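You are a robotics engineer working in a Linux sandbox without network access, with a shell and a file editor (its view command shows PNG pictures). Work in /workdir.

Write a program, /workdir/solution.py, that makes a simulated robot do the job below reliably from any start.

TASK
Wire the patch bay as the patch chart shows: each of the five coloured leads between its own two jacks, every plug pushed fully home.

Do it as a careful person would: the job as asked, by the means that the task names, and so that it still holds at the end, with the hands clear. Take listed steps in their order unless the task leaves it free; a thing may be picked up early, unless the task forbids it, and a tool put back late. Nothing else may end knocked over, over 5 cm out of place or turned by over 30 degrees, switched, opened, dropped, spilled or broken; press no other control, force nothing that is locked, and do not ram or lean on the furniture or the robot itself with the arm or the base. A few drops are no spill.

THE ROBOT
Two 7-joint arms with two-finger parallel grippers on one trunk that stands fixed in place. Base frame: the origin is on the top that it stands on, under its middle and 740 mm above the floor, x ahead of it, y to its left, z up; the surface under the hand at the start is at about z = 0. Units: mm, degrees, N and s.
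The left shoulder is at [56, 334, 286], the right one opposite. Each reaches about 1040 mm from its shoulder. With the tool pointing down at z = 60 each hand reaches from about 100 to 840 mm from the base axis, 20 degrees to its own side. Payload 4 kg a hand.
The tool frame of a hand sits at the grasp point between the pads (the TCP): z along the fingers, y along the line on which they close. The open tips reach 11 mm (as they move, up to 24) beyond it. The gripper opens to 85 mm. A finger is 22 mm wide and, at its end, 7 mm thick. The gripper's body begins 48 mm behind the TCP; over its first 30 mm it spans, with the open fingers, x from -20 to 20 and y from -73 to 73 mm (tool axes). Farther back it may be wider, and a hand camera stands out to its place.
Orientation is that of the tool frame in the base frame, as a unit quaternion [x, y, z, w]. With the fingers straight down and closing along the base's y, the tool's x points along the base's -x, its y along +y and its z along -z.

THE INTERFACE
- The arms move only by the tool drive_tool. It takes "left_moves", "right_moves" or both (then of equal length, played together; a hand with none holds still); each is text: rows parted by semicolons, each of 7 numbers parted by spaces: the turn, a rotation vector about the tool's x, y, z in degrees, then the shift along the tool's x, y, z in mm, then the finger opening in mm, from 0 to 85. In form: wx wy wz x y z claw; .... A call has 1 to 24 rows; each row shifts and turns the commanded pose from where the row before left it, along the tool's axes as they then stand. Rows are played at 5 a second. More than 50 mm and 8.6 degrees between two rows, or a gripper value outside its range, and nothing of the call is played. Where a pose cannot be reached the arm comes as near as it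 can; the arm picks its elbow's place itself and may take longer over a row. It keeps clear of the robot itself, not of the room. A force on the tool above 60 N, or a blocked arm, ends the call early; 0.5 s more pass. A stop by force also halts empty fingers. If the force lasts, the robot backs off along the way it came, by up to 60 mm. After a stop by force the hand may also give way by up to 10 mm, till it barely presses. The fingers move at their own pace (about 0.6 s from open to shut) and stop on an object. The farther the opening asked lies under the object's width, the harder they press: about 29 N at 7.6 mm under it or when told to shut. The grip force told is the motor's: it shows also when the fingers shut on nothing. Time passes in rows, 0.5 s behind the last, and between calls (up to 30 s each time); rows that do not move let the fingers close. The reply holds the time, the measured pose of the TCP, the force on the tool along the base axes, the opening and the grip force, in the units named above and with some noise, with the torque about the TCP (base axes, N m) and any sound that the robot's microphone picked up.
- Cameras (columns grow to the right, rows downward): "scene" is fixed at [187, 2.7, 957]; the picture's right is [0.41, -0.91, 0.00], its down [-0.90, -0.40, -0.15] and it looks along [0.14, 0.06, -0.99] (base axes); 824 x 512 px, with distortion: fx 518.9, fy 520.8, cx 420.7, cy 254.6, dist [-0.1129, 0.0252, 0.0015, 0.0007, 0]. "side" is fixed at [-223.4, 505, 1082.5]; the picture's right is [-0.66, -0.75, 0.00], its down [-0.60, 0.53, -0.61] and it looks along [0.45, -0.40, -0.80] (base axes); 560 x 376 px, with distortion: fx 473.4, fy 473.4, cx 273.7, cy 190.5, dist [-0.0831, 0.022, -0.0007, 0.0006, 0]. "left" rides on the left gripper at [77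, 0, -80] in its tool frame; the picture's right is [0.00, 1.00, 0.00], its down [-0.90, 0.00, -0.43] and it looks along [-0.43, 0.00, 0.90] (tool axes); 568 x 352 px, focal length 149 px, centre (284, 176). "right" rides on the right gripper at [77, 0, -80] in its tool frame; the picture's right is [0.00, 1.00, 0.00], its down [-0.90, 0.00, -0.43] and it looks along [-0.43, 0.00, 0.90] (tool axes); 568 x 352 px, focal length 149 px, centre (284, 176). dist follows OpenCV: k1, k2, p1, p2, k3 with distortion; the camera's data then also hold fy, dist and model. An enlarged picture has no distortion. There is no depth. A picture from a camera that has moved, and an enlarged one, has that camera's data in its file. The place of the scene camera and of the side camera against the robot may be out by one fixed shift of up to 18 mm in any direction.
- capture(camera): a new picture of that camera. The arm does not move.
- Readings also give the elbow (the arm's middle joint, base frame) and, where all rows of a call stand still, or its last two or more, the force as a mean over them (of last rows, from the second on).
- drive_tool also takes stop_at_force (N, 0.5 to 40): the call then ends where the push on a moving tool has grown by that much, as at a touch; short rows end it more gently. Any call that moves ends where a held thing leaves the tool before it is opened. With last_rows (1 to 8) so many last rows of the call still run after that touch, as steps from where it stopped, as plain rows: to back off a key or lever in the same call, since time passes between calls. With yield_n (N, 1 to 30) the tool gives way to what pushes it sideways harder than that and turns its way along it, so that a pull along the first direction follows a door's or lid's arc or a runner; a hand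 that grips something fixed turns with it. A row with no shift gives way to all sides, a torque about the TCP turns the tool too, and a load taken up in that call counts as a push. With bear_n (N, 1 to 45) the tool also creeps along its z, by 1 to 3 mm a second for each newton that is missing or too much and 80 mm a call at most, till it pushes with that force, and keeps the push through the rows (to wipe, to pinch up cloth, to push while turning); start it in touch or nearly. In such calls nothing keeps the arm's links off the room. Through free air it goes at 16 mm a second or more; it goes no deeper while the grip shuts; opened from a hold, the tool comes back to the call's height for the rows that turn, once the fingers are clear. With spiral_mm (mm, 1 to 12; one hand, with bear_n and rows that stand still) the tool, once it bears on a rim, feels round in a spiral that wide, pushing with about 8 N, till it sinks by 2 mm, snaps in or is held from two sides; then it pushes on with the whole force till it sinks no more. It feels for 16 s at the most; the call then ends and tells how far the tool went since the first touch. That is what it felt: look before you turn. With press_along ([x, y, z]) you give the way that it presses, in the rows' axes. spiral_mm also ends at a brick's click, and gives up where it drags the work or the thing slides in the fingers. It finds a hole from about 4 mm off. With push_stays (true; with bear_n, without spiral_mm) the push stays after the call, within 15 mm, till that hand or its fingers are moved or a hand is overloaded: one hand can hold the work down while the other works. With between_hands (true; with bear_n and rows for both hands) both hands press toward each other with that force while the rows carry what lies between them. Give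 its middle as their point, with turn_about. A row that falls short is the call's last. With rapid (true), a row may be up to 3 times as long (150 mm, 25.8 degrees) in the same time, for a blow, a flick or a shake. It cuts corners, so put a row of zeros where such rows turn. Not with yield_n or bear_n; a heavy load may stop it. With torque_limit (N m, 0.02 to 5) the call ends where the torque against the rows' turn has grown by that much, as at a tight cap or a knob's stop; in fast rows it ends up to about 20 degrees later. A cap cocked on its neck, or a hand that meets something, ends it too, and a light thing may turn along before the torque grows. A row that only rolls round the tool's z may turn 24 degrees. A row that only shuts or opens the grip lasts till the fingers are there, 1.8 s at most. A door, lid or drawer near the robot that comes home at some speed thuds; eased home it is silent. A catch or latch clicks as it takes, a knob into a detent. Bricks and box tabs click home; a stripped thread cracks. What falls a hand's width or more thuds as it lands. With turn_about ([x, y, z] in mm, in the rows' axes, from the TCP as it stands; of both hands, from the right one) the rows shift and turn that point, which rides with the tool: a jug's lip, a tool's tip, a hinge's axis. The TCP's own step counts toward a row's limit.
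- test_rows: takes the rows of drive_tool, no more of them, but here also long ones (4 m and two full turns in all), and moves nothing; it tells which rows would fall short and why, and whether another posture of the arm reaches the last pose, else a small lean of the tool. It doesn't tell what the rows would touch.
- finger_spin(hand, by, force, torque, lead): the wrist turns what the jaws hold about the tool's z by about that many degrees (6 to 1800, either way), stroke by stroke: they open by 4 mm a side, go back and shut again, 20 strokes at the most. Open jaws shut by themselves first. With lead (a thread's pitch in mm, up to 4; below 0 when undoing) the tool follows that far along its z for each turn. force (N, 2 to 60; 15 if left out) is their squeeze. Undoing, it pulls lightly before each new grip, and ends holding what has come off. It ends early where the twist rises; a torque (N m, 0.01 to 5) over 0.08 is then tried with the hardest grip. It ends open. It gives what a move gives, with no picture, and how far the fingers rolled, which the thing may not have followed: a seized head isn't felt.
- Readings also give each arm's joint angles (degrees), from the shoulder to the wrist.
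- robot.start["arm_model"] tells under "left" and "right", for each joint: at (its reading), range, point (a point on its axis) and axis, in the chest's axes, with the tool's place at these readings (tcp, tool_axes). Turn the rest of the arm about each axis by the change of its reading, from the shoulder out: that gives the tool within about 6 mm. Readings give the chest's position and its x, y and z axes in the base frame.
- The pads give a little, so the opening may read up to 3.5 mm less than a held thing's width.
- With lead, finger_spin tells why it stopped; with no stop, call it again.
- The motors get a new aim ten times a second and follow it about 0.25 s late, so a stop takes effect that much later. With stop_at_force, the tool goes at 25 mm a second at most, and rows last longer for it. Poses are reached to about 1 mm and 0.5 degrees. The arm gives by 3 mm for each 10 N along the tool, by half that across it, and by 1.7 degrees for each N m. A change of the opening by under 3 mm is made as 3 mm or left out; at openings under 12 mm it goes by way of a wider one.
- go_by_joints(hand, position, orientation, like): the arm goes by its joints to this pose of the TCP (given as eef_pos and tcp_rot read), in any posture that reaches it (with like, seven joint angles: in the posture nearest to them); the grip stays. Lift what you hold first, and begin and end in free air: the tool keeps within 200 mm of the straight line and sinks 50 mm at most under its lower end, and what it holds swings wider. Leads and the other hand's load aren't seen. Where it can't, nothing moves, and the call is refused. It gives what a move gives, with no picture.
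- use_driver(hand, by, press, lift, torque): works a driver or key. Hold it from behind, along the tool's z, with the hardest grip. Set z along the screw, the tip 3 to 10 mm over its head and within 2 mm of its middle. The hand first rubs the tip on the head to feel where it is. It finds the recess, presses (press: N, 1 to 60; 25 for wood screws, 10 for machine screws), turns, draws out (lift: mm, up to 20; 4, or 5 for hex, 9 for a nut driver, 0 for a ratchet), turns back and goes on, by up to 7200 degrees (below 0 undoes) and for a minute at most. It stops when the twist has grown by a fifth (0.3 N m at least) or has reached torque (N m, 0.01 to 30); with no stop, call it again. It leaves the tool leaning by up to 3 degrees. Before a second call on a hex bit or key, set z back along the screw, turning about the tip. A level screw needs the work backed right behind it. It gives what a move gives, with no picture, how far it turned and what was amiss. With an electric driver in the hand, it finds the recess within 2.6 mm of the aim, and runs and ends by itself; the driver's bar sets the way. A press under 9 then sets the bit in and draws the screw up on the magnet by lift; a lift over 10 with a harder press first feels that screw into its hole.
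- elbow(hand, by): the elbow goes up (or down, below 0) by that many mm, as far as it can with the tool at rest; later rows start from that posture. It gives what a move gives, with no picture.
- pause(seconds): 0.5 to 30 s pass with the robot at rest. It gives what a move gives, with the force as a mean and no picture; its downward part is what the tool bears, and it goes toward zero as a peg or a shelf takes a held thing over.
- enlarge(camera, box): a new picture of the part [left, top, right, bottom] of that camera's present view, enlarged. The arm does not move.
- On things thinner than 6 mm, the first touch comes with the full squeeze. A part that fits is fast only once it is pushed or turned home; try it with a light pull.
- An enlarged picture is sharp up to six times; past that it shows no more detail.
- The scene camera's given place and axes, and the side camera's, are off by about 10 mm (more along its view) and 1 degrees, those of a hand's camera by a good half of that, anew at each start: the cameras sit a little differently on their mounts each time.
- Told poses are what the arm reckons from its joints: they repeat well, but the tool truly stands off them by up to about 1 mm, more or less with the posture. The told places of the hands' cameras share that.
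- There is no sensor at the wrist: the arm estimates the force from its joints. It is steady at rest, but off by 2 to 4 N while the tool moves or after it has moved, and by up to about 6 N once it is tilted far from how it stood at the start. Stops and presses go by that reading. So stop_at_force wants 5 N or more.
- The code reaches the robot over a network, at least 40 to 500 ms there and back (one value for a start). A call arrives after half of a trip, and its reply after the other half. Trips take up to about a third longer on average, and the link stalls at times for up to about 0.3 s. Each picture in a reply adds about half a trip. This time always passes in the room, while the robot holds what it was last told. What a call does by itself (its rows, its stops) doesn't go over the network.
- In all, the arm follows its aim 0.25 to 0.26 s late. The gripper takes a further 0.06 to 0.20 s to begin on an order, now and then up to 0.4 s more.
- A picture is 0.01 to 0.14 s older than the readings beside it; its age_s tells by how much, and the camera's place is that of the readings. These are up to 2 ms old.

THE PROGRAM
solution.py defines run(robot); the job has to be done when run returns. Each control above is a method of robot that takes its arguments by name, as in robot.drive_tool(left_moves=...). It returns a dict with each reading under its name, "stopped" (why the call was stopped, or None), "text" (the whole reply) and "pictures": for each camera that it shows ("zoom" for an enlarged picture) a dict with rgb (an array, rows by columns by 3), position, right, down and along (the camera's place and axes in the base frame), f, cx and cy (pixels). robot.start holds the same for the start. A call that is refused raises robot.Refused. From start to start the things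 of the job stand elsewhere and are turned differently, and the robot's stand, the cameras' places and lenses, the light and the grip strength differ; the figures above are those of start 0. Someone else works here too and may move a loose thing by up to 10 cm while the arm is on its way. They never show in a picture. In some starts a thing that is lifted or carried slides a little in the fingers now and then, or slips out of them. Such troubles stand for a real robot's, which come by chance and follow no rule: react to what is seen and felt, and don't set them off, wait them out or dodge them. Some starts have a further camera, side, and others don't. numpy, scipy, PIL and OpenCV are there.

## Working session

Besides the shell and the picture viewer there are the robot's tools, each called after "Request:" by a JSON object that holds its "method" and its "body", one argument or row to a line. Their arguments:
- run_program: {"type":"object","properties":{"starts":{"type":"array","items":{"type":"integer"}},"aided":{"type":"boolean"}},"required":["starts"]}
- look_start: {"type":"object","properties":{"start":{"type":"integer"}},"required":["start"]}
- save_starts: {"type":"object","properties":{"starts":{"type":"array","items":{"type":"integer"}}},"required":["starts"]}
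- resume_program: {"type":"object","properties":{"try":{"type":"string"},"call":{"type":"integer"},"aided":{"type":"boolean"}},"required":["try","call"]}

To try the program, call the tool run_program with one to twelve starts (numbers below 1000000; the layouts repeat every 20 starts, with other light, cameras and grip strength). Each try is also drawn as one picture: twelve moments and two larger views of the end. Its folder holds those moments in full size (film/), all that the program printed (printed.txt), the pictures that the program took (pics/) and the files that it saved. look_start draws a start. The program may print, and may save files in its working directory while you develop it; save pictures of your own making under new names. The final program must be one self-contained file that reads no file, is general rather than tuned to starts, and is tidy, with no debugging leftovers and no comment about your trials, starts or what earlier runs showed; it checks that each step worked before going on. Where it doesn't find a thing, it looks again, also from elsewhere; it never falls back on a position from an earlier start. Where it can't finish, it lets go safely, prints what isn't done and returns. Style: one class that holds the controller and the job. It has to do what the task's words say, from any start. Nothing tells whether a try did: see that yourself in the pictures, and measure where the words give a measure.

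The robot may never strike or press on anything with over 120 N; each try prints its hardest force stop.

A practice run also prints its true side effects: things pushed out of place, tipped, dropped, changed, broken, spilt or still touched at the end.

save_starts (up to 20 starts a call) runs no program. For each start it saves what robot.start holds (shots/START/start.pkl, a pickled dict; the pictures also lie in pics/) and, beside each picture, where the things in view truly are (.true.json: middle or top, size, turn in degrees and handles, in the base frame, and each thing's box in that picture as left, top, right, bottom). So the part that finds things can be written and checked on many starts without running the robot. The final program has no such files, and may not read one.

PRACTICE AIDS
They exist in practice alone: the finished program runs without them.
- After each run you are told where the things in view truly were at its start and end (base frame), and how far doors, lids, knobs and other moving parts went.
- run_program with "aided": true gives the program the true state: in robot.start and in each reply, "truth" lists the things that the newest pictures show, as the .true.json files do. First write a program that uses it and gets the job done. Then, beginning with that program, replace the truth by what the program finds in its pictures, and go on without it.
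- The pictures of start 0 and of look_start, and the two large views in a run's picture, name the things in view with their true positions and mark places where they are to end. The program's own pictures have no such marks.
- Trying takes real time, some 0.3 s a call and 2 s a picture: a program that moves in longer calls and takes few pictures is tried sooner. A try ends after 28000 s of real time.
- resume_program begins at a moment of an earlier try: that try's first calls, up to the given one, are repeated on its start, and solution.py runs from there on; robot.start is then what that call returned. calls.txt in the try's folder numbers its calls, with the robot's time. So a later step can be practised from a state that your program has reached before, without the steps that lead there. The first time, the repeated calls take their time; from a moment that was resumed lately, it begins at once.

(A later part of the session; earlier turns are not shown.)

```bash
cd /workdir && cat src/g_job.py src/z_dev.py
```

```text
    # ------------------------------------------------------------ handling

    def holds_plug(self, hand):
        return 9.0 < self.readings[hand + "_opening"] < 17.0

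    def held_plug(self, hand, hold):
        """The pose of the plug that a hand holds."""
        place, axes = self.tool(hand)
        way = axes @ hold_way(hold)
        heading = heading_of(way) if way[2] > -0.95 else self.stance(hand)[3]
        return np.r_[place + axes @ held_point(hold), heading, np.degrees(np.arcsin(way[2]))]

    def pin_tip(self, hand, hold):
        place, axes = self.tool(hand)
        return place + axes @ held_point(hold, PIN_TIP)

    def take(self, plan, colour):
        """Looks at a plan's plug from close by and grasps it; the hold, or None with the hand empty."""
        hand, route = plan["hand"], plan["route"]
        if self.openings[hand] != GAP:
            self.set_fingers(hand, GAP)
        pictures = self.begin(plan) and self.take_pair(hand, route[:2], plan["plug"][:3], 65.0)
        if not pictures:
            return None
        self.look_for_bay(hand)
        self.note_plugs(pictures, [colour])
        plug = min(self.loose[colour], key=lambda plug: np.linalg.norm(plug[:3] - plan["plug"][:3]), default=None)
        if plug is None or np.linalg.norm(plug[:3] - plan["plug"][:3]) > 20:
            return None
        options = []
        for grasp in self.grasps(hand, plug, plan["grasp"]["hold"][3], margin=0.0):
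            stance = self.windings(grasp["stance"], route[3][3])[0]
            stance[3] = route[3][3] + wrap(stance[3] - route[3][3])
            change = np.linalg.norm(stance[3:] - route[3][3:])
            if change < 25:
                options.append({"route": [stance + route[2] - route[3], shifted(stance, 18 * UP), stance],
                                "hold": grasp["hold"], "cost": grasp["cost"] + change / 40})
        grasp = self.playable(hand, options)
        if not grasp:
            return None
        if self.move(hand, grasp["route"][:2], step=30.0) and self.move(hand, grasp["route"][2:], step=5.0, stop_at_force=10):
            self.set_fingers(hand, 0.0)
            if self.holds_plug(hand):
                self.loose[colour] = [other for other in self.loose[colour] if other is not plug]
                return grasp["hold"]
        self.let_go(hand)
        return None

    def let_go(self, hand):
        """Opens the fingers and draws the hand back along them, out of any cord, and up."""
        self.set_fingers(hand, GAP)
        here = self.stance(hand)
        backs = [shifted(here, 12 * UP - far * axes_of(here)[:, 2]) for far in (150, 110, 70, 35, 0)]
        way = self.playable(hand, [{"route": [back, raised(back, SAFE_Z)], "cost": 2 * k} for k, back in enumerate(backs)])
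        self.move(hand, way["route"] if way else [raised(here, SAFE_Z)], step=25.0)

    def carry(self, hand, route):
        """Eases a held plug off what it rests on and takes it along a route; whether it got there."""
        return (self.move(hand, [shifted(self.stance(hand, route[0][3]), 15 * UP)], step=8.0)
                and self.move(hand, route, step=30.0) and self.holds_plug(hand))

    def line_up(self, hand, colour, jack, grasped):
        """Measures the held plug and the jack and stands the one upright over the other.

        Gives the hold and the stance in which the plug will be home, which is None if that can't be done.
        """
        hold = grasped
        for _ in range(4):
            if not self.holds_plug(hand):
                break
            hold = self.measure_hold(hand, colour, grasped)
            picture = self.photograph(hand, self.on_bay(JACKS[jack]), 85.0)
            if not (self.track_bay(picture) or self.look_for_bay(hand)) or not firm(hold):
                break
            here = self.stance(hand)
            way = self.playable(hand, [
                {"route": [self.over(home), home], "cost": way["cost"] + abs(home[3] - here[3]) / 25}
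                for way in self.insertions(hand, jack, hold) for home in self.windings(way["stance"], here[3])])
            if not way:
                break
            over, home = way["route"]
            if np.linalg.norm((over - here)[:2]) < 25 and np.linalg.norm((over - here)[3:]) < 9:
                return hold, shifted(home, self.jack_place(picture, jack) - self.on_bay(JACKS[jack]))
            self.move(hand, [over], step=30.0)
        return hold, None

    def enter(self, hand, hold, home, offsets):
        """Feels for the jack's mouth at these offsets; the stance for home once the pin is in, or None."""
        for offset in offsets:
            aim = shifted(home, turned(home[3]) @ np.r_[offset, 0])
            if not self.move(hand, [shifted(aim, UP * (PIN_LENGTH + 5))], step=25.0) or not self.holds_plug(hand):
                return None
            self.move(hand, [shifted(aim, UP * (PIN_LENGTH - 8))], step=2.5, stop_at_force=7)
            if self.pin_tip(hand, hold)[2] < BAY_TOP - 4.5:
                return aim
            self.move(hand, [shifted(self.stance(hand, home[3]), 8 * UP)])
        return None

    def push_home(self, hand, home):
        """Pushes the pin down its jack and eases off; whether the plug went home."""
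        self.snapped = False
        self.move(hand, [shifted(home, -7 * UP)], step=4.0, stop_at_force=22)
        short = self.stance(hand)[2] - home[2]
        push = self.readings[hand + "_contact_force"][2]
        if not self.snapped and push < 24:
            self.move(hand, [shifted(self.stance(hand), -4 * UP)], step=2.0, stop_at_force=12)
            short = self.stance(hand)[2] - home[2]
            push = self.readings[hand + "_contact_force"][2]
        self.last_push = (self.snapped, short, push)
        self.move(hand, [shifted(self.stance(hand), UP * 0.18 * max(push, 0))])
        return (self.snapped or short < 1.5) and self.holds_plug(hand)

    def plug_in(self, hand, colour, jack, grasped):
        """Puts the plug that is held over a jack into it and notes it as seated; its last known hold."""
        for offsets in SEARCHES:
            hold, home = self.line_up(hand, colour, jack, grasped)
            if home is None:
                break
            aim = self.enter(hand, hold, home, offsets)
            if aim is not None and self.push_home(hand, aim):
                self.seated[jack] = colour
                break
            self.move(hand, [raised(self.stance(hand), self.over(home)[2])], step=15.0)
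        return hold

    def lay_down(self, hand, colour, hold):
        """Lays the held plug on open desk, still in the fingers; False if no good place is within reach."""
        here, plug = self.stance(hand), self.held_plug(hand, hold)
        way = self.playable(hand, self.layings(colour, plug, here, hold, self.resting_places(hand, colour, plug)))
        if way:
            self.carry(hand, [*way["route"][:2], shifted(way["route"][2], 15 * UP)])
        low = self.stance(hand)
        drop = min(self.held_plug(hand, hold)[2] - BARREL_RADIUS, self.pin_tip(hand, hold)[2] - PIN_RADIUS)
        while drop > 0 and self.route_clearance(hand, [low, shifted(low, -drop * UP)]) < 0:
            drop -= 5
        self.move(hand, [shifted(low, -max(drop, 0) * UP)], step=5.0, stop_at_force=7)
        return bool(way)

    def regrip(self, hand, colour, hold):
        """Takes a plug that lies between the fingers anew for its jack, keeping it caged; the hold, or None."""
        here, plug = self.stance(hand), self.held_plug(hand, hold)
        if hold[3] < 20 or plug[2] > BARREL_RADIUS + 5 or not self.holds_plug(hand):
            return None
        plug[2], plug[4] = BARREL_RADIUS, 0.0
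        options = []
        for angle, angle_cost in INSERTION_ANGLES:
            sweep = [self.grasp_stance(plug, self.hold_for(between))
                     for between in np.linspace(hold[3], angle, int(abs(hold[3] - angle) / 6) + 2)]
            sweep = [np.r_[stance[:3], here[3] + wrap(stance[3] - here[3]), stance[4:]] for stance in sweep]
            homes = self.homes(hand, colour, self.hold_for(angle), 2.0)
            options += [{"sweep": sweep, "angle": angle, "route": sweep + way["route"], "cost": angle_cost + way["cost"]}
                        for way in self.deliveries(colour, sweep[-1], homes, self.loose[colour])]
        way = self.playable(hand, options)
        if not way:
            return None
        self.set_fingers(hand, CAGE)
        if not self.move(hand, way["sweep"], stop_at_force=10):
            return None
        self.set_fingers(hand, 0.0)
        return self.hold_for(way["angle"]) if self.holds_plug(hand) else None

    def deliver(self, hand, colour, hold):
        """Gets a held plug into a jack, with a fresh grip where its hold won't do; else lays it down."""
        seated = len(self.seated)
        for jack in self.open_jacks(colour):
            off = self.pin_tip(hand, hold) - self.on_bay(JACKS[jack])
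            if np.linalg.norm(off[:2]) < 4 and off[2] < -4 and self.push_home(
                    hand, shifted(self.stance(hand), -UP * (PIN_LENGTH + off[2]))):
                self.seated[jack] = colour
        for regrips in (2, 1, 0):
            if len(self.seated) > seated:
                break
            homes = self.homes(hand, colour, hold) if firm(hold) else []
            way = self.playable(hand, self.deliveries(colour, self.stance(hand), homes, self.loose[colour]))
            if way and self.carry(hand, way["route"][:-1]):
                hold = self.plug_in(hand, colour, way["jack"], hold)
            if len(self.seated) > seated or not self.holds_plug(hand):
                break
            hold = self.regrip(hand, colour, hold) if self.lay_down(hand, colour, hold) and regrips else None
            if hold is None:
                break
        spot = self.tool(hand)[0]
        self.let_go(hand)
        return spot

    def best_plan(self, colour):
        """The cheapest plan of either hand for one of a lead's loose plugs, with that hand at work; or None."""
        hands = sorted(self.mounts, key=lambda hand: hand != self.active)
        best = (np.inf, None, None)
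        for options_for, hand in [(options_for, hand) for options_for in (self.picks, self.shifts) for hand in hands]:
            extra = 1.0 * (hand != self.active) + 4.5 * (options_for == self.shifts)
            if best[0] < extra + 3.0:
                continue
            plan = self.choose(options_for(hand, colour))
            if plan and plan["cost"] + extra < best[0]:
                best = (plan["cost"] + extra, plan, options_for)
        _, plan, options_for = best
        if plan and plan["hand"] != self.active:
            self.take_turn(plan["hand"])
            return self.choose(options_for(plan["hand"], colour))
        return plan

    def place_one(self, colour):
        """One try at getting one more of a lead's plugs into its jack."""
        if not self.loose[colour]:
            self.search_desk([colour], self.on_bay(JACKS[self.wiring[colour]].mean(0)), 1)
        plan = self.best_plan(colour)
        if not plan:
            self.loose[colour] = []
            return
        hold = self.take(plan, colour)
        if hold is None:
            if not self.loose[colour]:
                self.survey(plan["plug"][:3] * [1, 1, 0])
            return
        seated = len(self.seated)
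        spot = self.deliver(plan["hand"], colour, hold)
        if self.open_jacks(colour):
            if len(self.seated) > seated:
                away = (self.loose[colour] + [plan["plug"]])[0][:3] - spot
                spot = spot + away * min(0.8, 140 / np.linalg.norm(away))
            self.loose[colour] = []
            self.survey(spot * [1, 1, 0])

    # ------------------------------------------------------------ the job

    def find_things(self):
        """Finds the bay and the chart in the first pictures."""
        pictures = list(self.robot.start["pictures"].values())
        found = [self.find_bay(picture, (380, 170), (260, 440)) for picture in pictures]
        self.bay = np.median([bay for bay, share, _ in found if share > 0.7], 0)
        self.chart, _ = self.find_chart(pictures)

    def read_wiring(self):
        """Reads the chart from close by, from another side if it doesn't read plainly."""
        hand = self.active
        for turn in (0, 30, -30, 15, -15):
            middle = self.on_chart(self.chart[None], np.zeros((1, 2)))[0, 0]
            options = self.views_of(hand, middle, 300.0, (25.0, 45.0))
            for option in options:
                option["cost"] = abs(wrap(option["route"][0][3] - self.chart[2] - 90 - turn)) / 20
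            plan = self.choose([option for option in options if option["cost"] < 3])
            if plan and self.begin(plan):
                picture = self.photograph(hand, middle, 190.0)
                chart, plainness = self.find_chart([picture])
                if plainness > 0.75:
                    self.chart = chart
                    self.wiring = self.read_chart(picture)
                    if self.wiring:
                        return True
        return False

    def inspect(self):
        hand, seen_from = self.active, []
        for _ in range(4):
            if not self.fresh_view(hand, self.views_of(hand, self.on_bay(20 * UP), 330.0, (35.0,)), seen_from):
                break
            self.tag = "inspect"
            self.track_bay(self.photograph(hand, self.on_bay(JACKS + 20 * UP), 30.0))

    def run(self):
        self.find_things()
        for hand in HANDS:
            self.take_turn(hand)
            self.calibrate(hand)
        if self.mounts and self.active not in self.mounts:
            self.take_turn(HANDS[self.active == "left"])
        if not self.mounts or not self.read_wiring():
            print("Not done: the bay or the chart could not be made out.")
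            return
        self.search_desk(list(self.wiring), None)
        for colour in sorted(self.wiring, key=lambda colour: np.abs(JACKS[self.wiring[colour], 0]).sum()):
            for _ in range(6):
                if self.open_jacks(colour):
                    self.place_one(colour)
        self.inspect()
        self.park(self.active)


import pickle, time, functools, traceback
np.set_printoptions(precision=1, suppress=True, linewidth=200)
MAX_PLACES = 15


class Proxy:
    def __init__(self, robot):
        self._r = robot; self.start = robot.start; self.Refused = robot.Refused; self.n = 0; self.zooms = 0; self.truth = None; self.t = 0
    def __getattr__(self, name):
        def call(**kw):
            self.n += 1
            r = getattr(self._r, name)(**kw)
            self.t = r.get("t", self.t); self.truth = r.get("truth", self.truth)
            if name == "enlarge": self.zooms += 1
            if r.get("stopped") and "stop_at_force" not in kw: print("    !! call", self.n, r["stopped"])
            if "heard" in r["text"] and "snap" not in r["text"]: print("    !! call", self.n, r["text"][r["text"].index("heard"):][:60])
            return r
        return call


class Dev(PatchBayJob):
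    pics = []
    places = 0
    STATE = "openings parked active casts print_map mounts bay chart wiring seated loose desk".split()
    def say(self, *a): print(f"[{self.robot.n} t{self.robot.t:.0f} r{time.time()-self.t0:.0f}]", *a, flush=True)
    def true_plugs(self, colour):
        return [t for t in self.robot.truth or [] if t["name"] == colour + " plug"]
    def photograph(self, hand, points, radius):
        p = super().photograph(hand, points, radius)
        self.pics.append(dict(p, rgb=None, zoom=self.robot.zooms, call=self.robot.n, hand=hand, tool=self.tool(hand), truth=self.robot.truth, bay=self.bay.copy(), tag=getattr(self, "tag", None)))
        self.tag = None
        return p
    def calibrate(self, hand):
        ok = super().calibrate(hand); self.say("calib", hand, ok, "res", getattr(self, "last_quality", None), np.round(self.mounts.get(hand, 0), 2).tolist(), self.bay); return ok
    def survey(self, target, *a):
        ok = super().survey(target, *a)
        self.say("survey", self.active, self.in_bay(target)[:2], ok, " ".join(k[0] + str(np.r_[self.in_bay(p[:3]) + UP * BAY_TOP, wrap(p[3] - self.bay[2]), p[4]].round().astype(int).tolist()).replace(" ", "") for k, v in self.loose.items() for p in v)); return ok
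    def place_one(self, colour):
        self.states[self.robot.n] = pickle.dumps({k: getattr(self, k) for k in self.STATE})
        self.places += 1
        if self.places > MAX_PLACES: raise RuntimeError("dev cap")
        self.say("PLACE", colour); super().place_one(colour)
    def take(self, plan, colour):
        self.say(" take", plan["hand"], "jack", plan.get("jack"), "cost %.1f" % plan["cost"], "angle", plan["grasp"]["hold"][3], "roll", plan["grasp"]["roll"], "head %.0f>%.0f" % (plan["route"][3][3], plan["route"][-1][3]), "top %.0f" % plan["route"][5][2], "swing" * (plan["swing"] is not None), self.in_bay(plan["place"][:3])[:2] if "place" in plan else "")
        g = super().take(plan, colour)
        if g is None: self.say("  TAKE FAILED", self.readings[plan["hand"] + "_opening"], self.loose[colour], self.readings["stopped"])
        return g
    def measure_hold(self, hand, colour, hold):
        self.tag = ("hold", colour, hold); h = super().measure_hold(hand, colour, hold)
        place, axes = self.tool(hand); tr = ""
        for t in self.true_plugs(colour):
            c = (np.array(t["centre"]) - place) @ axes
            if np.linalg.norm(c) < 60: tr = ("true", t.get("tilt"), "dcentre", held_point(h, 10) - c)
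        self.say("  hold", h - hold, "%.2f" % self.last_hold[2], "tilt %.1f" % np.degrees(np.arccos(-(axes @ hold_way(h))[2])), *tr); return h
    def line_up(self, hand, colour, jack, hold):
        r = super().line_up(hand, colour, jack, hold); self.say("  lined up" if r[1] is not None else "  LINE UP FAILED", jack, self.bay, np.array(self.last_quality[:2] if isinstance(self.last_quality, tuple) else self.last_quality).round(2).tolist()); return r
    def enter(self, hand, hold, home, offsets):
        r = super().enter(hand, hold, home, offsets)
        if r is None or np.abs(r - home).max() > 0: self.say("  ENTER", "MISSED" if r is None else ((r - home)[:3] @ turned(home[3]))[:2], self.readings[hand + "_contact_force"])
        return r
    def push_home(self, hand, home):
        r = super().push_home(hand, home); self.say("  push" if r else "  PUSH FAILED", np.array(self.last_push), self.readings[hand + "_contact_force"]); return r
    def lay_down(self, hand, *a): r = super().lay_down(hand, *a); self.say("  LAID DOWN", r, self.in_bay(self.tool(hand)[0])); return r
    def regrip(self, *a): r = super().regrip(*a); self.say("  REGRIP", r); return r
    def look_for_bay(self, hand):
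        old = self.bay.copy(); r = super().look_for_bay(hand)
        if not r or np.abs(self.bay - old).max() > 4: self.say("  BAY", r, self.bay - old, "%.2f" % self.last_quality)
        return r


def resumed(robot, name, call):
    J = Dev.__new__(Dev); P = Proxy(robot); now = robot.start
    P.start = pickle.load(open(f"/workdir/runs/{name}/log.pkl", "rb")).get("start") or pickle.load(open(f"/workdir/shots/{name.split('start')[1]}/start.pkl", "rb"))
    J.__init__(P); J.readings = now; P.n = call; J.t0 = time.time(); J.pics = []; J.states = {}
    states = pickle.load(open(f"/workdir/runs/{name}/log.pkl", "rb"))["states"]
    for k, v in pickle.loads(states[max(c for c in states if c <= call)]).items(): setattr(J, k, v)
    return J


def finish(J, todo):
    try:
        todo()
    except Exception:
        print(traceback.format_exc()[-900:] if "dev cap" not in traceback.format_exc() else "DEV CAP")
    pickle.dump({"pics": J.pics, "states": J.states, "start": J.robot.start}, open("log.pkl", "wb"))
    J.say("END seated", len(J.seated), "places", J.places)


def run(robot):
    J = Dev(Proxy(robot)); J.t0 = time.time(); J.pics = []; J.states = {}
    finish(J, J.run)
```

```bash
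cd /workdir; ls runs runs/014_start0; cat dev.py x1.py t_hold.py t_det.py t_det2.py t_set.py
```

```text
runs:
002_start2
003_start0
004_start0
005_start0
006_start0
007_start0
008_start0
008_start1
008_start2
008_start3
009_start0
009_start3
010_start0
010_start3
011_start0
011_start3
012_start3
013_start3
014_start0
014_start3
015_start0

runs/014_start0:
cal.pkl
calls.txt
film
film.png
log.pkl
pics
printed.txt
solution.py
import pickle,json,glob,time,sys,types,os
src=''.join(open(f).read() for f in sorted(glob.glob('/workdir/src/[a-y]_*.py')))
exec(compile(src,'solution','exec'))
from PIL import Image
def load(p):
    d=json.load(open(p+'.json')); d={k:(np.array(v) if isinstance(v,list) else v) for k,v in d.items()}
    d['rgb']=np.array(Image.open(p+'.png').convert('RGB')); return d
def truth(i):
    th={}
    for f in sorted(glob.glob(f'/workdir/shots/{i}/pics/*.true.json')):
        for t in json.load(open(f))['things']: th[(t['name'],tuple(t['centre']))]=t
    return list(th.values())
def job(i):
    s=pickle.load(open(f'/workdir/shots/{i%20}/start.pkl','rb')); return PatchBayJob(types.SimpleNamespace(start=s))
np.set_printoptions(precision=2,suppress=True,linewidth=160)
def runlog(name):
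    d=glob.glob(f'/workdir/runs/{name}*')[0] if not os.path.isdir(f'/workdir/runs/{name}') else f'/workdir/runs/{name}'
    L=pickle.load(open(d+'/log.pkl','rb')); fs=sorted(glob.glob(d+'/pics/*_zoom.png'),key=lambda f:int(os.path.basename(f).split('_')[0]))
    for p in L['pics']: p['file']=fs[p['zoom']-1] if p['zoom']<=len(fs) else None
    return L
def rgb(p):
    if p['rgb'] is None: p['rgb']=np.array(Image.open(p['file']).convert('RGB'))
    return p
def montage(ims,cols,w=480,labels=None,out='/workdir/v/a.png'):
    h=int(w*352/568); T=[]
    for k,im in enumerate(ims):
        c=cv2.resize(np.ascontiguousarray(im[...,::-1]),(w,h),interpolation=cv2.INTER_AREA if w<568 else cv2.INTER_CUBIC)
        if labels: cv2.putText(c,str(labels[k]),(4,14),0,0.5,(0,255,255),1)
        T.append(c)
    while len(T)%cols: T.append(np.zeros_like(T[0]))
    cv2.imwrite(out,np.vstack([np.hstack(T[i:i+cols]) for i in range(0,len(T),cols)]))
def show(name,calls,cols=4,w=480):
    P=[p for p in runlog(name)['pics'] if p['call'] in calls and p['file']]
    montage([rgb(p)['rgb'] for p in P],cols,w,[p['call'] for p in P])


def run(robot):
    J = resumed(robot, "014_start0", 115)
    def todo():
        hand, colour, jack = "right", "blue", 7; J.openings[hand] = 0.0; J.active = hand
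        J.mounts, _ = pickle.load(open("/workdir/runs/014_start0/cal.pkl", "rb"))
        for offset in [(0, 0), (-1.5, 0), (1.5, 0), (0, 1.5), (0, -1.5)]:
            hold, home = J.line_up(hand, colour, jack, J.hold_for(45.0))
            aim = shifted(home, turned(home[3]) @ np.r_[offset, 0])
            J.move(hand, [shifted(aim, UP * (PIN_LENGTH + 5))], step=25.0)
            f0 = np.array(J.readings[hand + "_contact_force"])
            print("OFFSET", offset, "f0", f0)
            J.tag = "near"; J.photograph(hand, J.on_bay(JACKS[jack]) + 20 * UP, 40.0)
            J.snapped = False
            for h in (27, 23, 19, 15, 11, 7, 3, 0, -3, -6):
                ok = J.move(hand, [shifted(aim, UP * h)], step=2.0)
                f = (np.array(J.readings[hand + "_contact_force"]) - f0) @ turned(home[3])
                print("   h", h, "at", (J.stance(hand, aim[3]) - aim)[:3] @ turned(home[3]), (J.stance(hand, aim[3]) - aim)[3:], "F", f, J.snapped, J.readings["stopped"])
                if f[2] > 28 or J.snapped: break
            J.tag = "deep"; J.photograph(hand, J.on_bay(JACKS[jack]) + 20 * UP, 40.0)
            J.move(hand, [shifted(aim, UP * (PIN_LENGTH + 5)), J.over(aim)], step=10.0)
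    finish(J, todo)
from dev import *
from multiprocessing import Pool
cv2.setNumThreads(1)
def collect(names):
    out=[]
    for name in names:
        L=runlog(name); cal=pickle.load(open(f'runs/{name}/cal.pkl','rb'))[0] if os.path.exists(f'runs/{name}/cal.pkl') else None
        for p in L['pics']:
            if isinstance(p['tag'],tuple) and p['tag'][0]=='hold' and p['file']:
                if cal:
                    told=json.load(open(p['file'][:-4]+'.json')); q=PatchBayJob.corrected(None,{k:np.array(told[k]) for k in ('position','right','down','along')},cal[p['hand']]); p.update(q)
                out.append((name,p))
    return out
def work(a):
    name,p=a; J=job(int(name.split('start')[1])); J.tool=lambda hand:p['tool']; J.photograph=lambda *a:rgb(p)
    _,colour,hold=p['tag'][:3]; hold=np.r_[hold,0][:5]; place,axes=p['tool']
    h=J.measure_hold(p['hand'],hold); fit=J.last_hold[2]; h=J.last_hold[0]
    T=[t for t in p['truth'] or [] if t['name']==colour+' plug' and np.linalg.norm(t['centre']-place)<60]
    if not T: return None
    t=T[0]; c=(t['centre']-place)@axes; sight=unit(c-CAMERA_AT); d=held_point(h,10)-c
    tilt=np.degrees(np.arccos(-(axes@hold_way(h))[2]))
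    im=rgb(p)['rgb'].copy(); way=axes@hold_way(h)
    for tt,r in ((-28,3),(-18,7),(18,7),(18,3.175),(48,1.9)):
        u=unit(np.cross(way,axes[:,1])); v=np.cross(way,u); a=np.linspace(0,6.283,24)[:,None]
        for q in project(p,place+axes@held_point(h,tt)+r*(np.cos(a)*u+np.sin(a)*v)): cv2.circle(im,tuple(np.rint(q).astype(int)),0,(0,255,255),-1)
    return dict(name=name,call=p['call'],hand=p['hand'],colour=colour,dh=h-hold,fit=fit,tilt=tilt,true=t.get('tilt',0),depth=d@sight,y=d[1],im=im,angle=hold[3])
if __name__=='__main__':
    A=collect(sys.argv[1:])
    with Pool(2) as P: R=[r for r in P.map(work,A) if r]
    ok=[r for r in R if r['fit']>1.08]
    e=np.array([abs(r['tilt']-r['true']) for r in ok]); print(len(R),len(ok),'tilt err',np.percentile(e,[50,75,90,97]))
    for key in sorted({(r['name'],r['hand']) for r in ok}):
        g=[r for r in ok if (r['name'],r['hand'])==key]; print(key,len(g),'depth',np.percentile([r['depth'] for r in g],[10,50,90]),'y',np.percentile([r['y'] for r in g],[10,50,90]))
    for k in HUES:
        g=[r for r in ok if r['colour']==k]
        if g: print(k,len(g),'depth',np.percentile([r['depth'] for r in g],[10,50,90]),'fit',np.percentile([r['fit'] for r in g],[0,50]))
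    bad=sorted(R,key=lambda r:-abs(r['tilt']-r['true'])-abs(r['depth']))[:12]
    for r in bad: print(r['name'],r['call'],r['colour'],r['angle'],r['dh'],'fit %.2f tilt %.1f true %d depth %.1f'%(r['fit'],r['tilt'],r['true'],r['depth']))
    montage([r['im'][:,140:428].repeat(2,1) for r in bad],4,480,[r['call'] for r in bad]) if 0 else cv2.imwrite('v/a.png',np.vstack([np.hstack([r['im'][:,150:418,::-1] for r in bad[i:i+6]]) for i in (0,6)]))
from dev import *
from multiprocessing import Pool
cv2.setNumThreads(1)
S=pickle.load(open('pairs.pkl','rb'))
def work(i):
    s=S[i]; J=job(int(s['name'].split('start')[1])); J.bay=s['bay']; J.chart=s['chart']; J.wiring=s['wiring']
    J.seated={int(np.argmin(np.linalg.norm(J.on_bay(JACKS)[:,:2]-t['centre'][:2],axis=1))):t['name'][:-5] for t in s['true'] if abs(t['centre'][2]-60.5)<1.6 and t.get('tilt',0)<4}
    pics=[dict(rgb(s['a'])),dict(rgb(s['b']))]; out=[]; t0=time.time()
    for k in [k for k in HUES if list(J.seated.values()).count(k)<2]:
        T=[t for t in s['true'] if t['name']==k+' plug']; hit=set()
        for p,f,e in J.find_plugs(pics,k):
            c=p[:3]+10*pin_way(p); j=min(range(len(T)),key=lambda j:np.linalg.norm(T[j]['centre']-c),default=None)
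            d=np.linalg.norm(T[j]['centre']-c) if T else 999
            if d<25: hit.add(j)
            out.append(dict(i=i,k=k,p=p,f=f,e=e,d=d,t=T[j] if T else None))
        for j,t in enumerate(T):
            px=np.array([project(p,np.array(t['centre']))/[568,352] for p in pics])
            if j not in hit and np.all((px>.08)&(px<.92)): out.append(dict(i=i,k=k,p=None,t=t))
    s['a']['rgb']=s['b']['rgb']=None
    return out,time.time()-t0
if __name__=='__main__':
    idx=[i for i,s in enumerate(S) if not (s['name']=='014_start3' and s['b']['call']>470 and i%4)]
    with Pool(2) as P: R=P.map(work,idx)
    print('time',np.mean([r[1] for r in R])); pickle.dump([o for r in R for o in r[0]],open('det.pkl','wb'))
from dev import *
S=pickle.load(open('pairs.pkl','rb')); D=pickle.load(open('det.pkl','rb'))
def seated(t): return t and abs(t['centre'][2]-60.5)<1.6 and t.get('tilt',0)<4
good=[d for d in D if d['p'] is not None and d['d']<8 and not seated(d['t'])]
for k in HUES: 
    g=[d for d in good if d['k']==k]; print(k,len(g),'fit',np.percentile([d['f'] for d in g],[0,5,25,50]),'edge',np.percentile([d['e'] for d in g],[0,5,25,50]),'d',np.percentile([d['d'] for d in g],[50,90]))
for d in D:
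    s=S[d['i']]
    if d['p'] is None:
        if not seated(d['t']): print('MISS',d['i'],s['name'],s['b']['call'],d['k'],d['t']['centre'],d['t'].get('tilt'))
    elif (d['d']>=8 and d['f']>.64) or ((d['f']<.72 or d['e']<1.4) and d['d']<8 and not seated(d['t'])): print('BAD ' if d['d']>=8 else 'weak',d['i'],s['name'],s['b']['call'],d['k'],d['p'].round(),'f %.2f e %.2f d %.0f'%(d['f'],d['e'],d['d']),'seated' if seated(d['t']) and d['d']<25 else '')
from dev import *
# collects picture pairs with truth from aided runs
def pairs(name):
    L=runlog(name); P=L['pics']; out=[]
    states={c:pickle.loads(s) for c,s in L['states'].items()}
    st0=states[min(states)]
    for a,b in zip(P,P[1:]):
        if b['call']-a['call']==2 and a['cast'] is not None and a['tag'] is None and b['tag'] is None and a['file'] and b['file'] and a['hand']==b['hand']:
            d=np.linalg.norm(a['position']-b['position'])
            if abs(d-90)<6 or abs(d-50)<6:
                th={}
                for t in (a['truth'] or [])+(b['truth'] or []):
                    if t['name'].endswith(' plug') and all(np.linalg.norm(np.subtract(t['centre'],k[1]))>5 for k in th if k[0]==t['name']): th[(t['name'],tuple(t['centre']))]=t
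                out.append(dict(name=name,a=a,b=b,true=list(th.values()),bay=b['bay'],chart=st0['chart'],wiring=st0['wiring'],close=d<70))
    return out
if __name__=='__main__':
    S=[p for n in sys.argv[1:] for p in pairs(n)]
    print(len(S),sum(p['close'] for p in S)); pickle.dump(S,open('pairs.pkl','wb'))
```

```bash
cd /workdir && cat runs/014_start0/printed.txt | cut -c1-220 | head -150
```

```text
[14 t42 r47] calib left True res 0.3073540808144344 [2.99, 4.81, -11.85, -0.05, 0.22, -0.34] [299.9  33.6 -91. ]
[31 t92 r103] calib right True res 1.156124137375948 [-4.89, -3.16, -3.66, -0.35, -0.13, 1.18] [302.3  33.2 -92. ]
[38 t103 r122] survey right [223.2 -44.5] True g[24,137,8,1,2] g[25,98,8,1,4] b[247,-19,8,-90,-2] b[287,-20,7,-91,1] y[130,-157,8,-48,4] y[161,-130,8,-52,2]
[43 t115 r134] survey right [-225.6  -36.1] True g[26,99,7,1,1] g[26,144,8,1,2] b[249,-12,8,-90,-2] b[288,-14,7,-91,1] w[-82,-134,7,-107,0] w[-120,-122,7,-107,1] r[-308,-27,9,-89,7] r[-268,-27,11,-89,12] y[131,-151,8,-48
[43 t115 r134] PLACE green
[44 t126 r146]  take left jack 3 cost 1.4 angle 45.0 roll 0.0 head -91>-92 top 197 swing 
[58 t152 r179]   hold [ 0.7  0.6  0.2  4.1 -0.6] 1.30 tilt 4.3 true 4 dcentre [ 0.2  0.9 -0.3]
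[59 t152 r181]   lined up 3 [299.8  34.1 -91.2] [0.81, 0.92]
[63 t161 r197]   push [ 1.  -0.7 17.6] [-0.4, 1.0, 12.3]
[72 t173 r225] survey left [27.6 84.3] True g[25,81,31,38,-38] b[250,-15,8,-90,-2] b[290,-17,7,-91,1] w[-83,-135,7,-107,0] w[-120,-122,7,-108,1] r[-307,-24,9,-90,7] r[-267,-25,11,-90,12] y[161,-130,7,-51,0] y[131,-156,7,
[72 t173 r225] PLACE green
[72 t173 r226]  take left jack 8 cost 2.2 angle 45.0 roll -60.0 head -7>29 top 197  
[78 t194 r246]   BAY False [0. 0. 0.] 0.25
[84 t210 r276]   hold [ 2.3 -1.1  2.8 -0.7  1.2] 1.58 tilt 1.4 true 1 dcentre [-0.7 -0.3  0.3]
[85 t210 r278]   lined up 8 [299.3  33.  -91.3] [0.66, 0.89]
[90 t219 r297]   PUSH FAILED [ 0.  11.5  0.5] [1.7, 4.3, -0.1]
[92 t222 r304]   hold [ 2.3 -0.9  2.5  0.4 -0.7] 1.57 tilt 2.2 true 3 dcentre [-0.4 -0.2  0.2]
[93 t222 r306]   lined up 8 [299.4  33.1 -91.3] [0.73, 0.9]
[97 t229 r320]   push [ 1.  0. 13.] [0.6, 4.0, 9.8]
[99 t233 r325] PLACE blue
[102 t244 r340]  take right jack 7 cost 4.8 angle 45.0 roll 0.0 head 178>179 top 270 swing 
[110 t263 r358]   BAY True [ 6.9 -2.4 -0.8] 0.63
[116 t275 r384]   hold [ 1.7 -2.   2.3  0.5  0.2] 1.81 tilt 0.5 true 1 dcentre [-0.6 -1.7  0.4]
[117 t275 r388]   lined up 7 [299.2  34.1 -91.7] [0.7, 0.83]
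[122 t284 r404]   PUSH FAILED [0.  9.7 6.5] [-0.9, -3.5, 2.8]
[124 t286 r409]   hold [ 0.7 -2.   2.1 -0.9 -0.4] 1.75 tilt 1.2 true 2 dcentre [-0.6 -1.7  1.4]
[125 t286 r412]   lined up 7 [299.2  33.9 -91.6] [0.73, 0.84]
[130 t294 r431]   PUSH FAILED [0.  8.7 8.7] [0.0, -5.5, 5.4]
[132 t296 r439]   hold [ 0.3 -1.8  1.4  0.1  0.7] 1.83 tilt 1.9 true 1 dcentre [-0.7 -2.5  0.5]
[133 t296 r441]   lined up 7 [299.3  33.9 -91.6] [0.74, 0.84]
[144 t311 r473]   ENTER [-2.5  2.5] [-0.7, 1.2, -0.4]
[147 t315 r485]   PUSH FAILED [0.  9.2 8.6] [-4.3, 0.3, 6.6]
[152 t326 r510]   LAID DOWN True [129.6 135.3 -26.3]
[155 t331 r517]   REGRIP [-3.2  0.  22.8 45.   0. ]
[159 t339 r535]   hold [ 2.2 -1.7  2.6 -5.9  1.2] 1.72 tilt 6.0 true 8 dcentre [-3.3 -1.4  4.9]
[160 t339 r537]   lined up 7 [299.3  34.3 -91.6] [0.78, 0.85]
[168 t350 r561]   ENTER [-3. -0.] [1.0, -2.0, 0.2]
[171 t354 r568]   PUSH FAILED [ 0.  12.2  6.1] [1.6, -4.2, 4.8]
[173 t356 r575]   hold [ 2.4 -1.3  2.6 -5.3  0.5] 1.71 tilt 1.0 true 2 dcentre [-2.5 -1.8  4.6]
[175 t356 r583]   lined up 7 [297.6  33.9 -90. ] [0.77, 0.83]
[190 t379 r622]   ENTER MISSED [0.0, -0.2, 0.0]
[192 t381 r627]   hold [ 2.1 -1.2  3.  -4.4  0.4] 1.64 tilt 1.0 true 2 dcentre [-3.  -1.4  5.6]
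[193 t381 r629]   lined up 7 [297.7  33.9 -89.9] [0.75, 0.82]
[204 t397 r659]   ENTER [-2.5  2.5] [0.0, 1.2, 0.5]
[207 t400 r667]   PUSH FAILED [ 0.  16.   8.4] [1.7, 0.6, 5.3]
[212 t412 r689]   LAID DOWN True [137.1 134.2 -23.1]
[212 t412 r689]   REGRIP None
[220 t421 r700]   BAY True [4.7 2.8 1. ] 0.29
[220 t421 r702] survey right [142.1 127. ] True b[123,124,11,170,12] b[80,110,7,44,1] w[-85,-134,7,-110,0] w[-122,-119,7,-110,1] r[-305,-15,9,-92,7] r[-265,-17,11,-92,12] y[155,-134,7,-53,0] y[127,-164,7,-52,1]
[220 t421 r702] PLACE blue
[220 t421 r704]  take right jack 7 cost 3.6 angle 55.0 roll 0.0 head 81>166 top 270 swing 
[227 t432 r713]   BAY True [-4.   1.   0.3] 0.67
[234 t446 r734]   hold [ 1.3 -2.1  0.9  3.9  1.2] 1.73 tilt 4.0 true 5 dcentre [ 0.3 -2.2  0.3]
[235 t446 r736]   lined up 7 [296.9  34.1 -88.5] [0.69, 0.84]
[240 t454 r753]   PUSH FAILED [ 0.  10.5  8.4] [-0.2, -4.6, 6.0]
[242 t456 r761]   hold [ 1.2 -1.8  0.5  3.   0.7] 1.66 tilt 1.0 true 2 dcentre [-0.1 -1.8  0.6]
[243 t456 r763]   lined up 7 [297.1  34.7 -88.5] [0.67, 0.83]
[248 t465 r777]   PUSH FAILED [ 0.  10.2  7.4] [0.4, -3.6, 5.5]
[250 t467 r783]   hold [ 1.1 -1.9  0.7  1.3  0.2] 1.53 tilt 1.5 true 2 dcentre [-0.4 -1.4  0.2]
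[251 t467 r785]   lined up 7 [297.2  34.8 -88.4] [0.71, 0.83]
[262 t481 r812]   ENTER [-2.5  2.5] [-1.4, 2.0, 0.8]
[264 t484 r820]   PUSH FAILED [ 0.   6.3 -4.7] [-4.6, -0.1, -4.7]
[266 t492 r835]   LAID DOWN False [-61.1 -39.3  50.8]
[275 t503 r852] survey right [-62.1 -40.8] True b[-80,86,30,52,-36] b[-58,-23,87,-15,-87] w[-127,-117,7,-113,0] w[-89,-126,7,-111,-1] r[-308,-8,9,-93,7] r[-268,-10,11,-93,12] y[151,-133,7,-54,0] y[122,-162,7,-52,1]
[275 t503 r852] PLACE blue
[275 t503 r853]  take right jack 7 cost 2.7 angle 45.0 roll 90.0 head 167>167 top 270  
[287 t525 r878]   hold [-3.3 -1.5  3.8 -5.   0.8] 1.75 tilt 4.9 true 7 dcentre [-2.8 -1.4  4.2]
[288 t525 r881]   lined up 7 [297.5  34.2 -88.2] [0.74, 0.83]
[296 t537 r899]   ENTER [-3. -0.] [0.1, -4.4, 1.1]
[299 t540 r907]   PUSH FAILED [ 0.  14.1  3.8] [-0.9, -5.9, 3.0]
[301 t542 r914]   hold [-0.5 -2.  -0.6 -4.7  0.8] 1.75 tilt 0.1 true 1 dcentre [-0.7 -1.6  0.1]
[302 t542 r916]   lined up 7 [297.7  34.2 -87.8] [0.72, 0.83]
[317 t561 r954]   ENTER MISSED [0.1, 0.3, -1.2]
[319 t563 r960]   hold [-0.7 -1.6 -0.2 -5.1  1.1] 1.76 tilt 0.6 true 2 dcentre [-0.3 -2.1  0.6]
[320 t563 r963]   lined up 7 [298.   34.4 -87.7] [0.75, 0.82]
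[322 t568 r972]   ENTER [2.5 2.5] [2.2, -0.3, 1.3]
[325 t572 r981]   PUSH FAILED [ 0.  15.4  4.2] [2.7, 0.2, 2.2]
[330 t583 r1005]   LAID DOWN True [ -7.8 170.6 -28.9]
[333 t587 r1011]   REGRIP [-3.2  0.  22.8 45.   0. ]
[337 t596 r1029]   hold [-0.6 -1.8  0.4 -4.7  1.7] 1.75 tilt 4.5 true 5 dcentre [-2.4 -1.7  2.9]
[339 t596 r1036]   lined up 7 [296.4  34.2 -86. ] [0.78, 0.84]
[344 t609 r1053]   PUSH FAILED [ 0.  17.7  8.5] [1.6, -2.3, 6.9]
[346 t611 r1059]   hold [-1.  -1.6  0.4 -5.6  0.8] 1.76 tilt 1.3 true 3 dcentre [-2.3 -1.4  3.1]
[347 t611 r1062]   lined up 7 [296.5  34.  -84.8] [0.76, 0.84]
[352 t619 r1076]   ENTER [0.  2.5] [1.9, -0.1, 0.9]
[355 t623 r1085]   PUSH FAILED [ 0.  17.5  5.6] [1.8, -0.6, 5.8]
[357 t625 r1093]   hold [-2.3 -1.8  2.6 -5.3  1. ] 1.71 tilt 0.3 true 2 dcentre [-3.3 -2.   4.7]
[358 t625 r1095]   lined up 7 [296.3  33.2 -83.7] [0.73, 0.85]
[369 t640 r1128]   ENTER [-2.5  2.5] [1.8, 0.8, -1.1]
[372 t644 r1136]   PUSH FAILED [ 0.  16.1  7.8] [1.9, 0.0, 5.1]
[377 t655 r1158]   LAID DOWN True [-75.6 140.1 -24.1]
[380 t660 r1166]   REGRIP [-3.2  0.  22.8 45.   0. ]
[384 t668 r1184]   hold [ 1.1 -1.6  2.7 -6.8  1. ] 1.77 tilt 6.9 true 8 dcentre [-1.6 -1.8  2.5]
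[386 t668 r1192]   lined up 7 [295.5  33.3 -82.1] [0.74, 0.84]
[391 t678 r1214]   PUSH FAILED [ 0.  13.7  4.1] [1.1, -2.7, 2.9]
[393 t680 r1219]   hold [ 0.2 -1.6  3.1 -7.9  0.6] 1.71 tilt 0.9 true 2 dcentre [-1.9 -1.4  2.9]
[394 t680 r1221]   lined up 7 [295.9  33.4 -81.4] [0.72, 0.85]
[399 t689 r1236]   PUSH FAILED [ 0.  12.1  5.9] [2.2, -3.9, 4.8]
[401 t691 r1244]   hold [ 0.6 -2.2  2.3 -9.4  0.3] 1.68 tilt 1.1 true 2 dcentre [-1.9 -1.8  2. ]
[402 t691 r1247]   lined up 7 [295.5  33.4 -80.6] [0.72, 0.84]
[413 t706 r1275]   ENTER [-2.5  2.5] [-3.0, 0.0, 0.6]
[415 t709 r1281]   push [ 1.  -0.6 11.2] [-3.1, -0.1, 7.0]
[422 t718 r1301] survey right [-60.1 -16.7] True b[-79,87,30,57,-37] w[-105,-123,9,-120,5] w[-145,-107,10,-128,10] r[-268,31,7,-102,-1] r[-307,39,8,-104,-3] y[99,-173,7,-62,0] y[133,-153,7,-61,0]
[422 t718 r1301] PLACE blue
[422 t718 r1303]  take right jack 2 cost 2.7 angle 45.0 roll -6.0 head -20>-6 top 270  
[435 t750 r1339]   hold [ 0.3 -3.1 -0.9  2.1 -0.2] 1.75 tilt 2.3 true 3 dcentre [ 1.  -2.2 -0.6]
[436 t750 r1342]   lined up 2 [298.   34.2 -80.9] [0.61, 0.67]
[440 t758 r1358]   push [ 1.  -0.9 10.1] [-1.3, 1.2, 7.9]
[442 t762 r1363] PLACE white
[442 t762 r1367]  take right jack None cost 3.3 angle 110.0 roll -6.0 head 150>211 top 58 swing [-194.3 -102.4]
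[456 t786 r1392]   LAID DOWN True [-195.9  -99.9  -25.3]
[459 t791 r1398]   REGRIP [ 0.9  0.  22.2 66.   0. ]
[463 t799 r1418]   hold [-1.8 -0.7  2.5 -1.3  0.8] 1.46 tilt 1.4 true 1 dcentre [-2.2 -0.5  3. ]
[464 t799 r1421]   lined up 11 [297.3  34.9 -80.1] [0.28, 0.72]
[473 t811 r1450]   ENTER MISSED [1.5, -0.8, 0.2]
[475 t812 r1457]   hold [ 1.  -1.2 -0.8 -0.8  0.9] 1.36 tilt 0.6 true 2 dcentre [ 0.8 -1.5  0.2]
[476 t812 r1459]   lined up 11 [297.8  35.1 -80.4] [0.28, 0.62]
[481 t820 r1480]   ENTER [-0.   2.5] [2.3, 3.5, 1.6]
[483 t823 r1493]   push [ 1.  -0.5 16.9] [3.0, 4.4, 10.6]
[493 t836 r1519]   BAY True [ 4.6  1.  -2.5] 0.56
[493 t836 r1522] survey right [ -30.8 -100.8] True r[-268,13,7,-100,-1] r[-307,20,8,-102,-3] y[109,-176,7,-57,1] y[143,-154,7,-57,-1]
[493 t836 r1522] PLACE white
[498 t846 r1532] survey right [ 1.3 -0.8] True r[-266,12,7,-100,-1] r[-305,19,8,-102,-3] y[143,-154,7,-58,1] y[109,-176,7,-57,1]
[503 t852 r1544] survey right [ 43.2 128.2] True r[-264,11,7,-100,-1] r[-303,17,8,-102,-3] y[109,-175,7,-58,-1] y[141,-152,8,-60,-3]
[508 t863 r1560] survey right [  -1.1 -150.5] True w[-105,-110,7,111,0] r[-269,13,7,-100,-1] r[-308,19,8,-102,-3] y[109,-176,7,-58,1] y[142,-154,7,-58,1]
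[508 t863 r1562]  take right jack None cost 3.4 angle 70.0 roll 0.0 head 28>148 top 57  [ -15.4 -196.6]
[521 t894 r1607]   LAID DOWN True [  28.1 -173.8  -25.3]
[524 t899 r1619]   REGRIP [-3.2  0.  22.8 45.   0. ]
[528 t909 r1648]   hold [ 9.1 -2.   6.3  0.2  2.9] 1.75 tilt 2.8 true 2 dcentre [ 1.9 -2.4 -1.6]
[529 t909 r1651]   lined up 1 [302.5  37.3 -83.4] [0.49, 0.74]
[533 t917 r1673]   push [ 1.  -0.3 10.7] [0.0, 0.6, 7.1]
[535 t920 r1683] PLACE red
[538 t930 r1695]  take left jack 0 cost 3.4 angle 45.0 roll 0.0 head 175>67 top 270 swing 
[545 t942 r1710]   BAY True [-4.5 -4.2  1.6] 0.30
[552 t961 r1741]   hold [-0.5 -1.2 -0.6 -0.  -0.8] 1.53 tilt 0.9 true 2 dcentre [ 0.1 -1.1  0.4]
[553 t961 r1745]   lined up 0 [300.4  35.9 -82.2] [0.35, 0.58]
[557 t969 r1767]   PUSH FAILED [ 0.   5.5 -2.4] [-1.2, 5.5, -2.4]
[559 t971 r1777]   hold [-0.5 -1.1 -0.6  1.9 -1.4] 1.57 tilt 2.3 true 3 dcentre [-0.9 -1.2  0.3]
[560 t971 r1779]   lined up 0 [301.4  37.  -81.8] [0.37, 0.62]
[564 t979 r1800]   push [ 1.  -0.6 15. ] [-3.7, 4.9, 9.9]
[571 t989 r1823] survey left [-235.1   19.4] True r[-161,48,31,150,-38] y[106,-177,7,-60,1] y[141,-157,7,-59,1]
[571 t989 r1823] PLACE red
[571 t989 r1824]  take left jack 10 cost 4.0 angle 55.0 roll -6.0 head 73>-156 top 270  
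[577 t1002 r1838]   BAY False [0. 0. 0.] 0.13
[584 t1023 r1882]   hold [ 1.4  0.3 -1.6 -2.7 -0. ] 1.58 tilt 3.0 true 3 dcentre [0.1 0.7 0. ]
[585 t1023 r1885]   lined up 10 [302.8  38.3 -81.4] [0.49, 0.76]
[589 t1031 r1912]   push [ 1.  -0.  20.3] [-0.2, 2.8, 13.5]
[591 t1036 r1922] PLACE yellow
[591 t1036 r1927]  take left jack 5 cost 5.8 angle 55.0 roll 0.0 head -141>39 top 270  
[597 t1046 r1944]   BAY False [0. 0. 0.] 0.11
```

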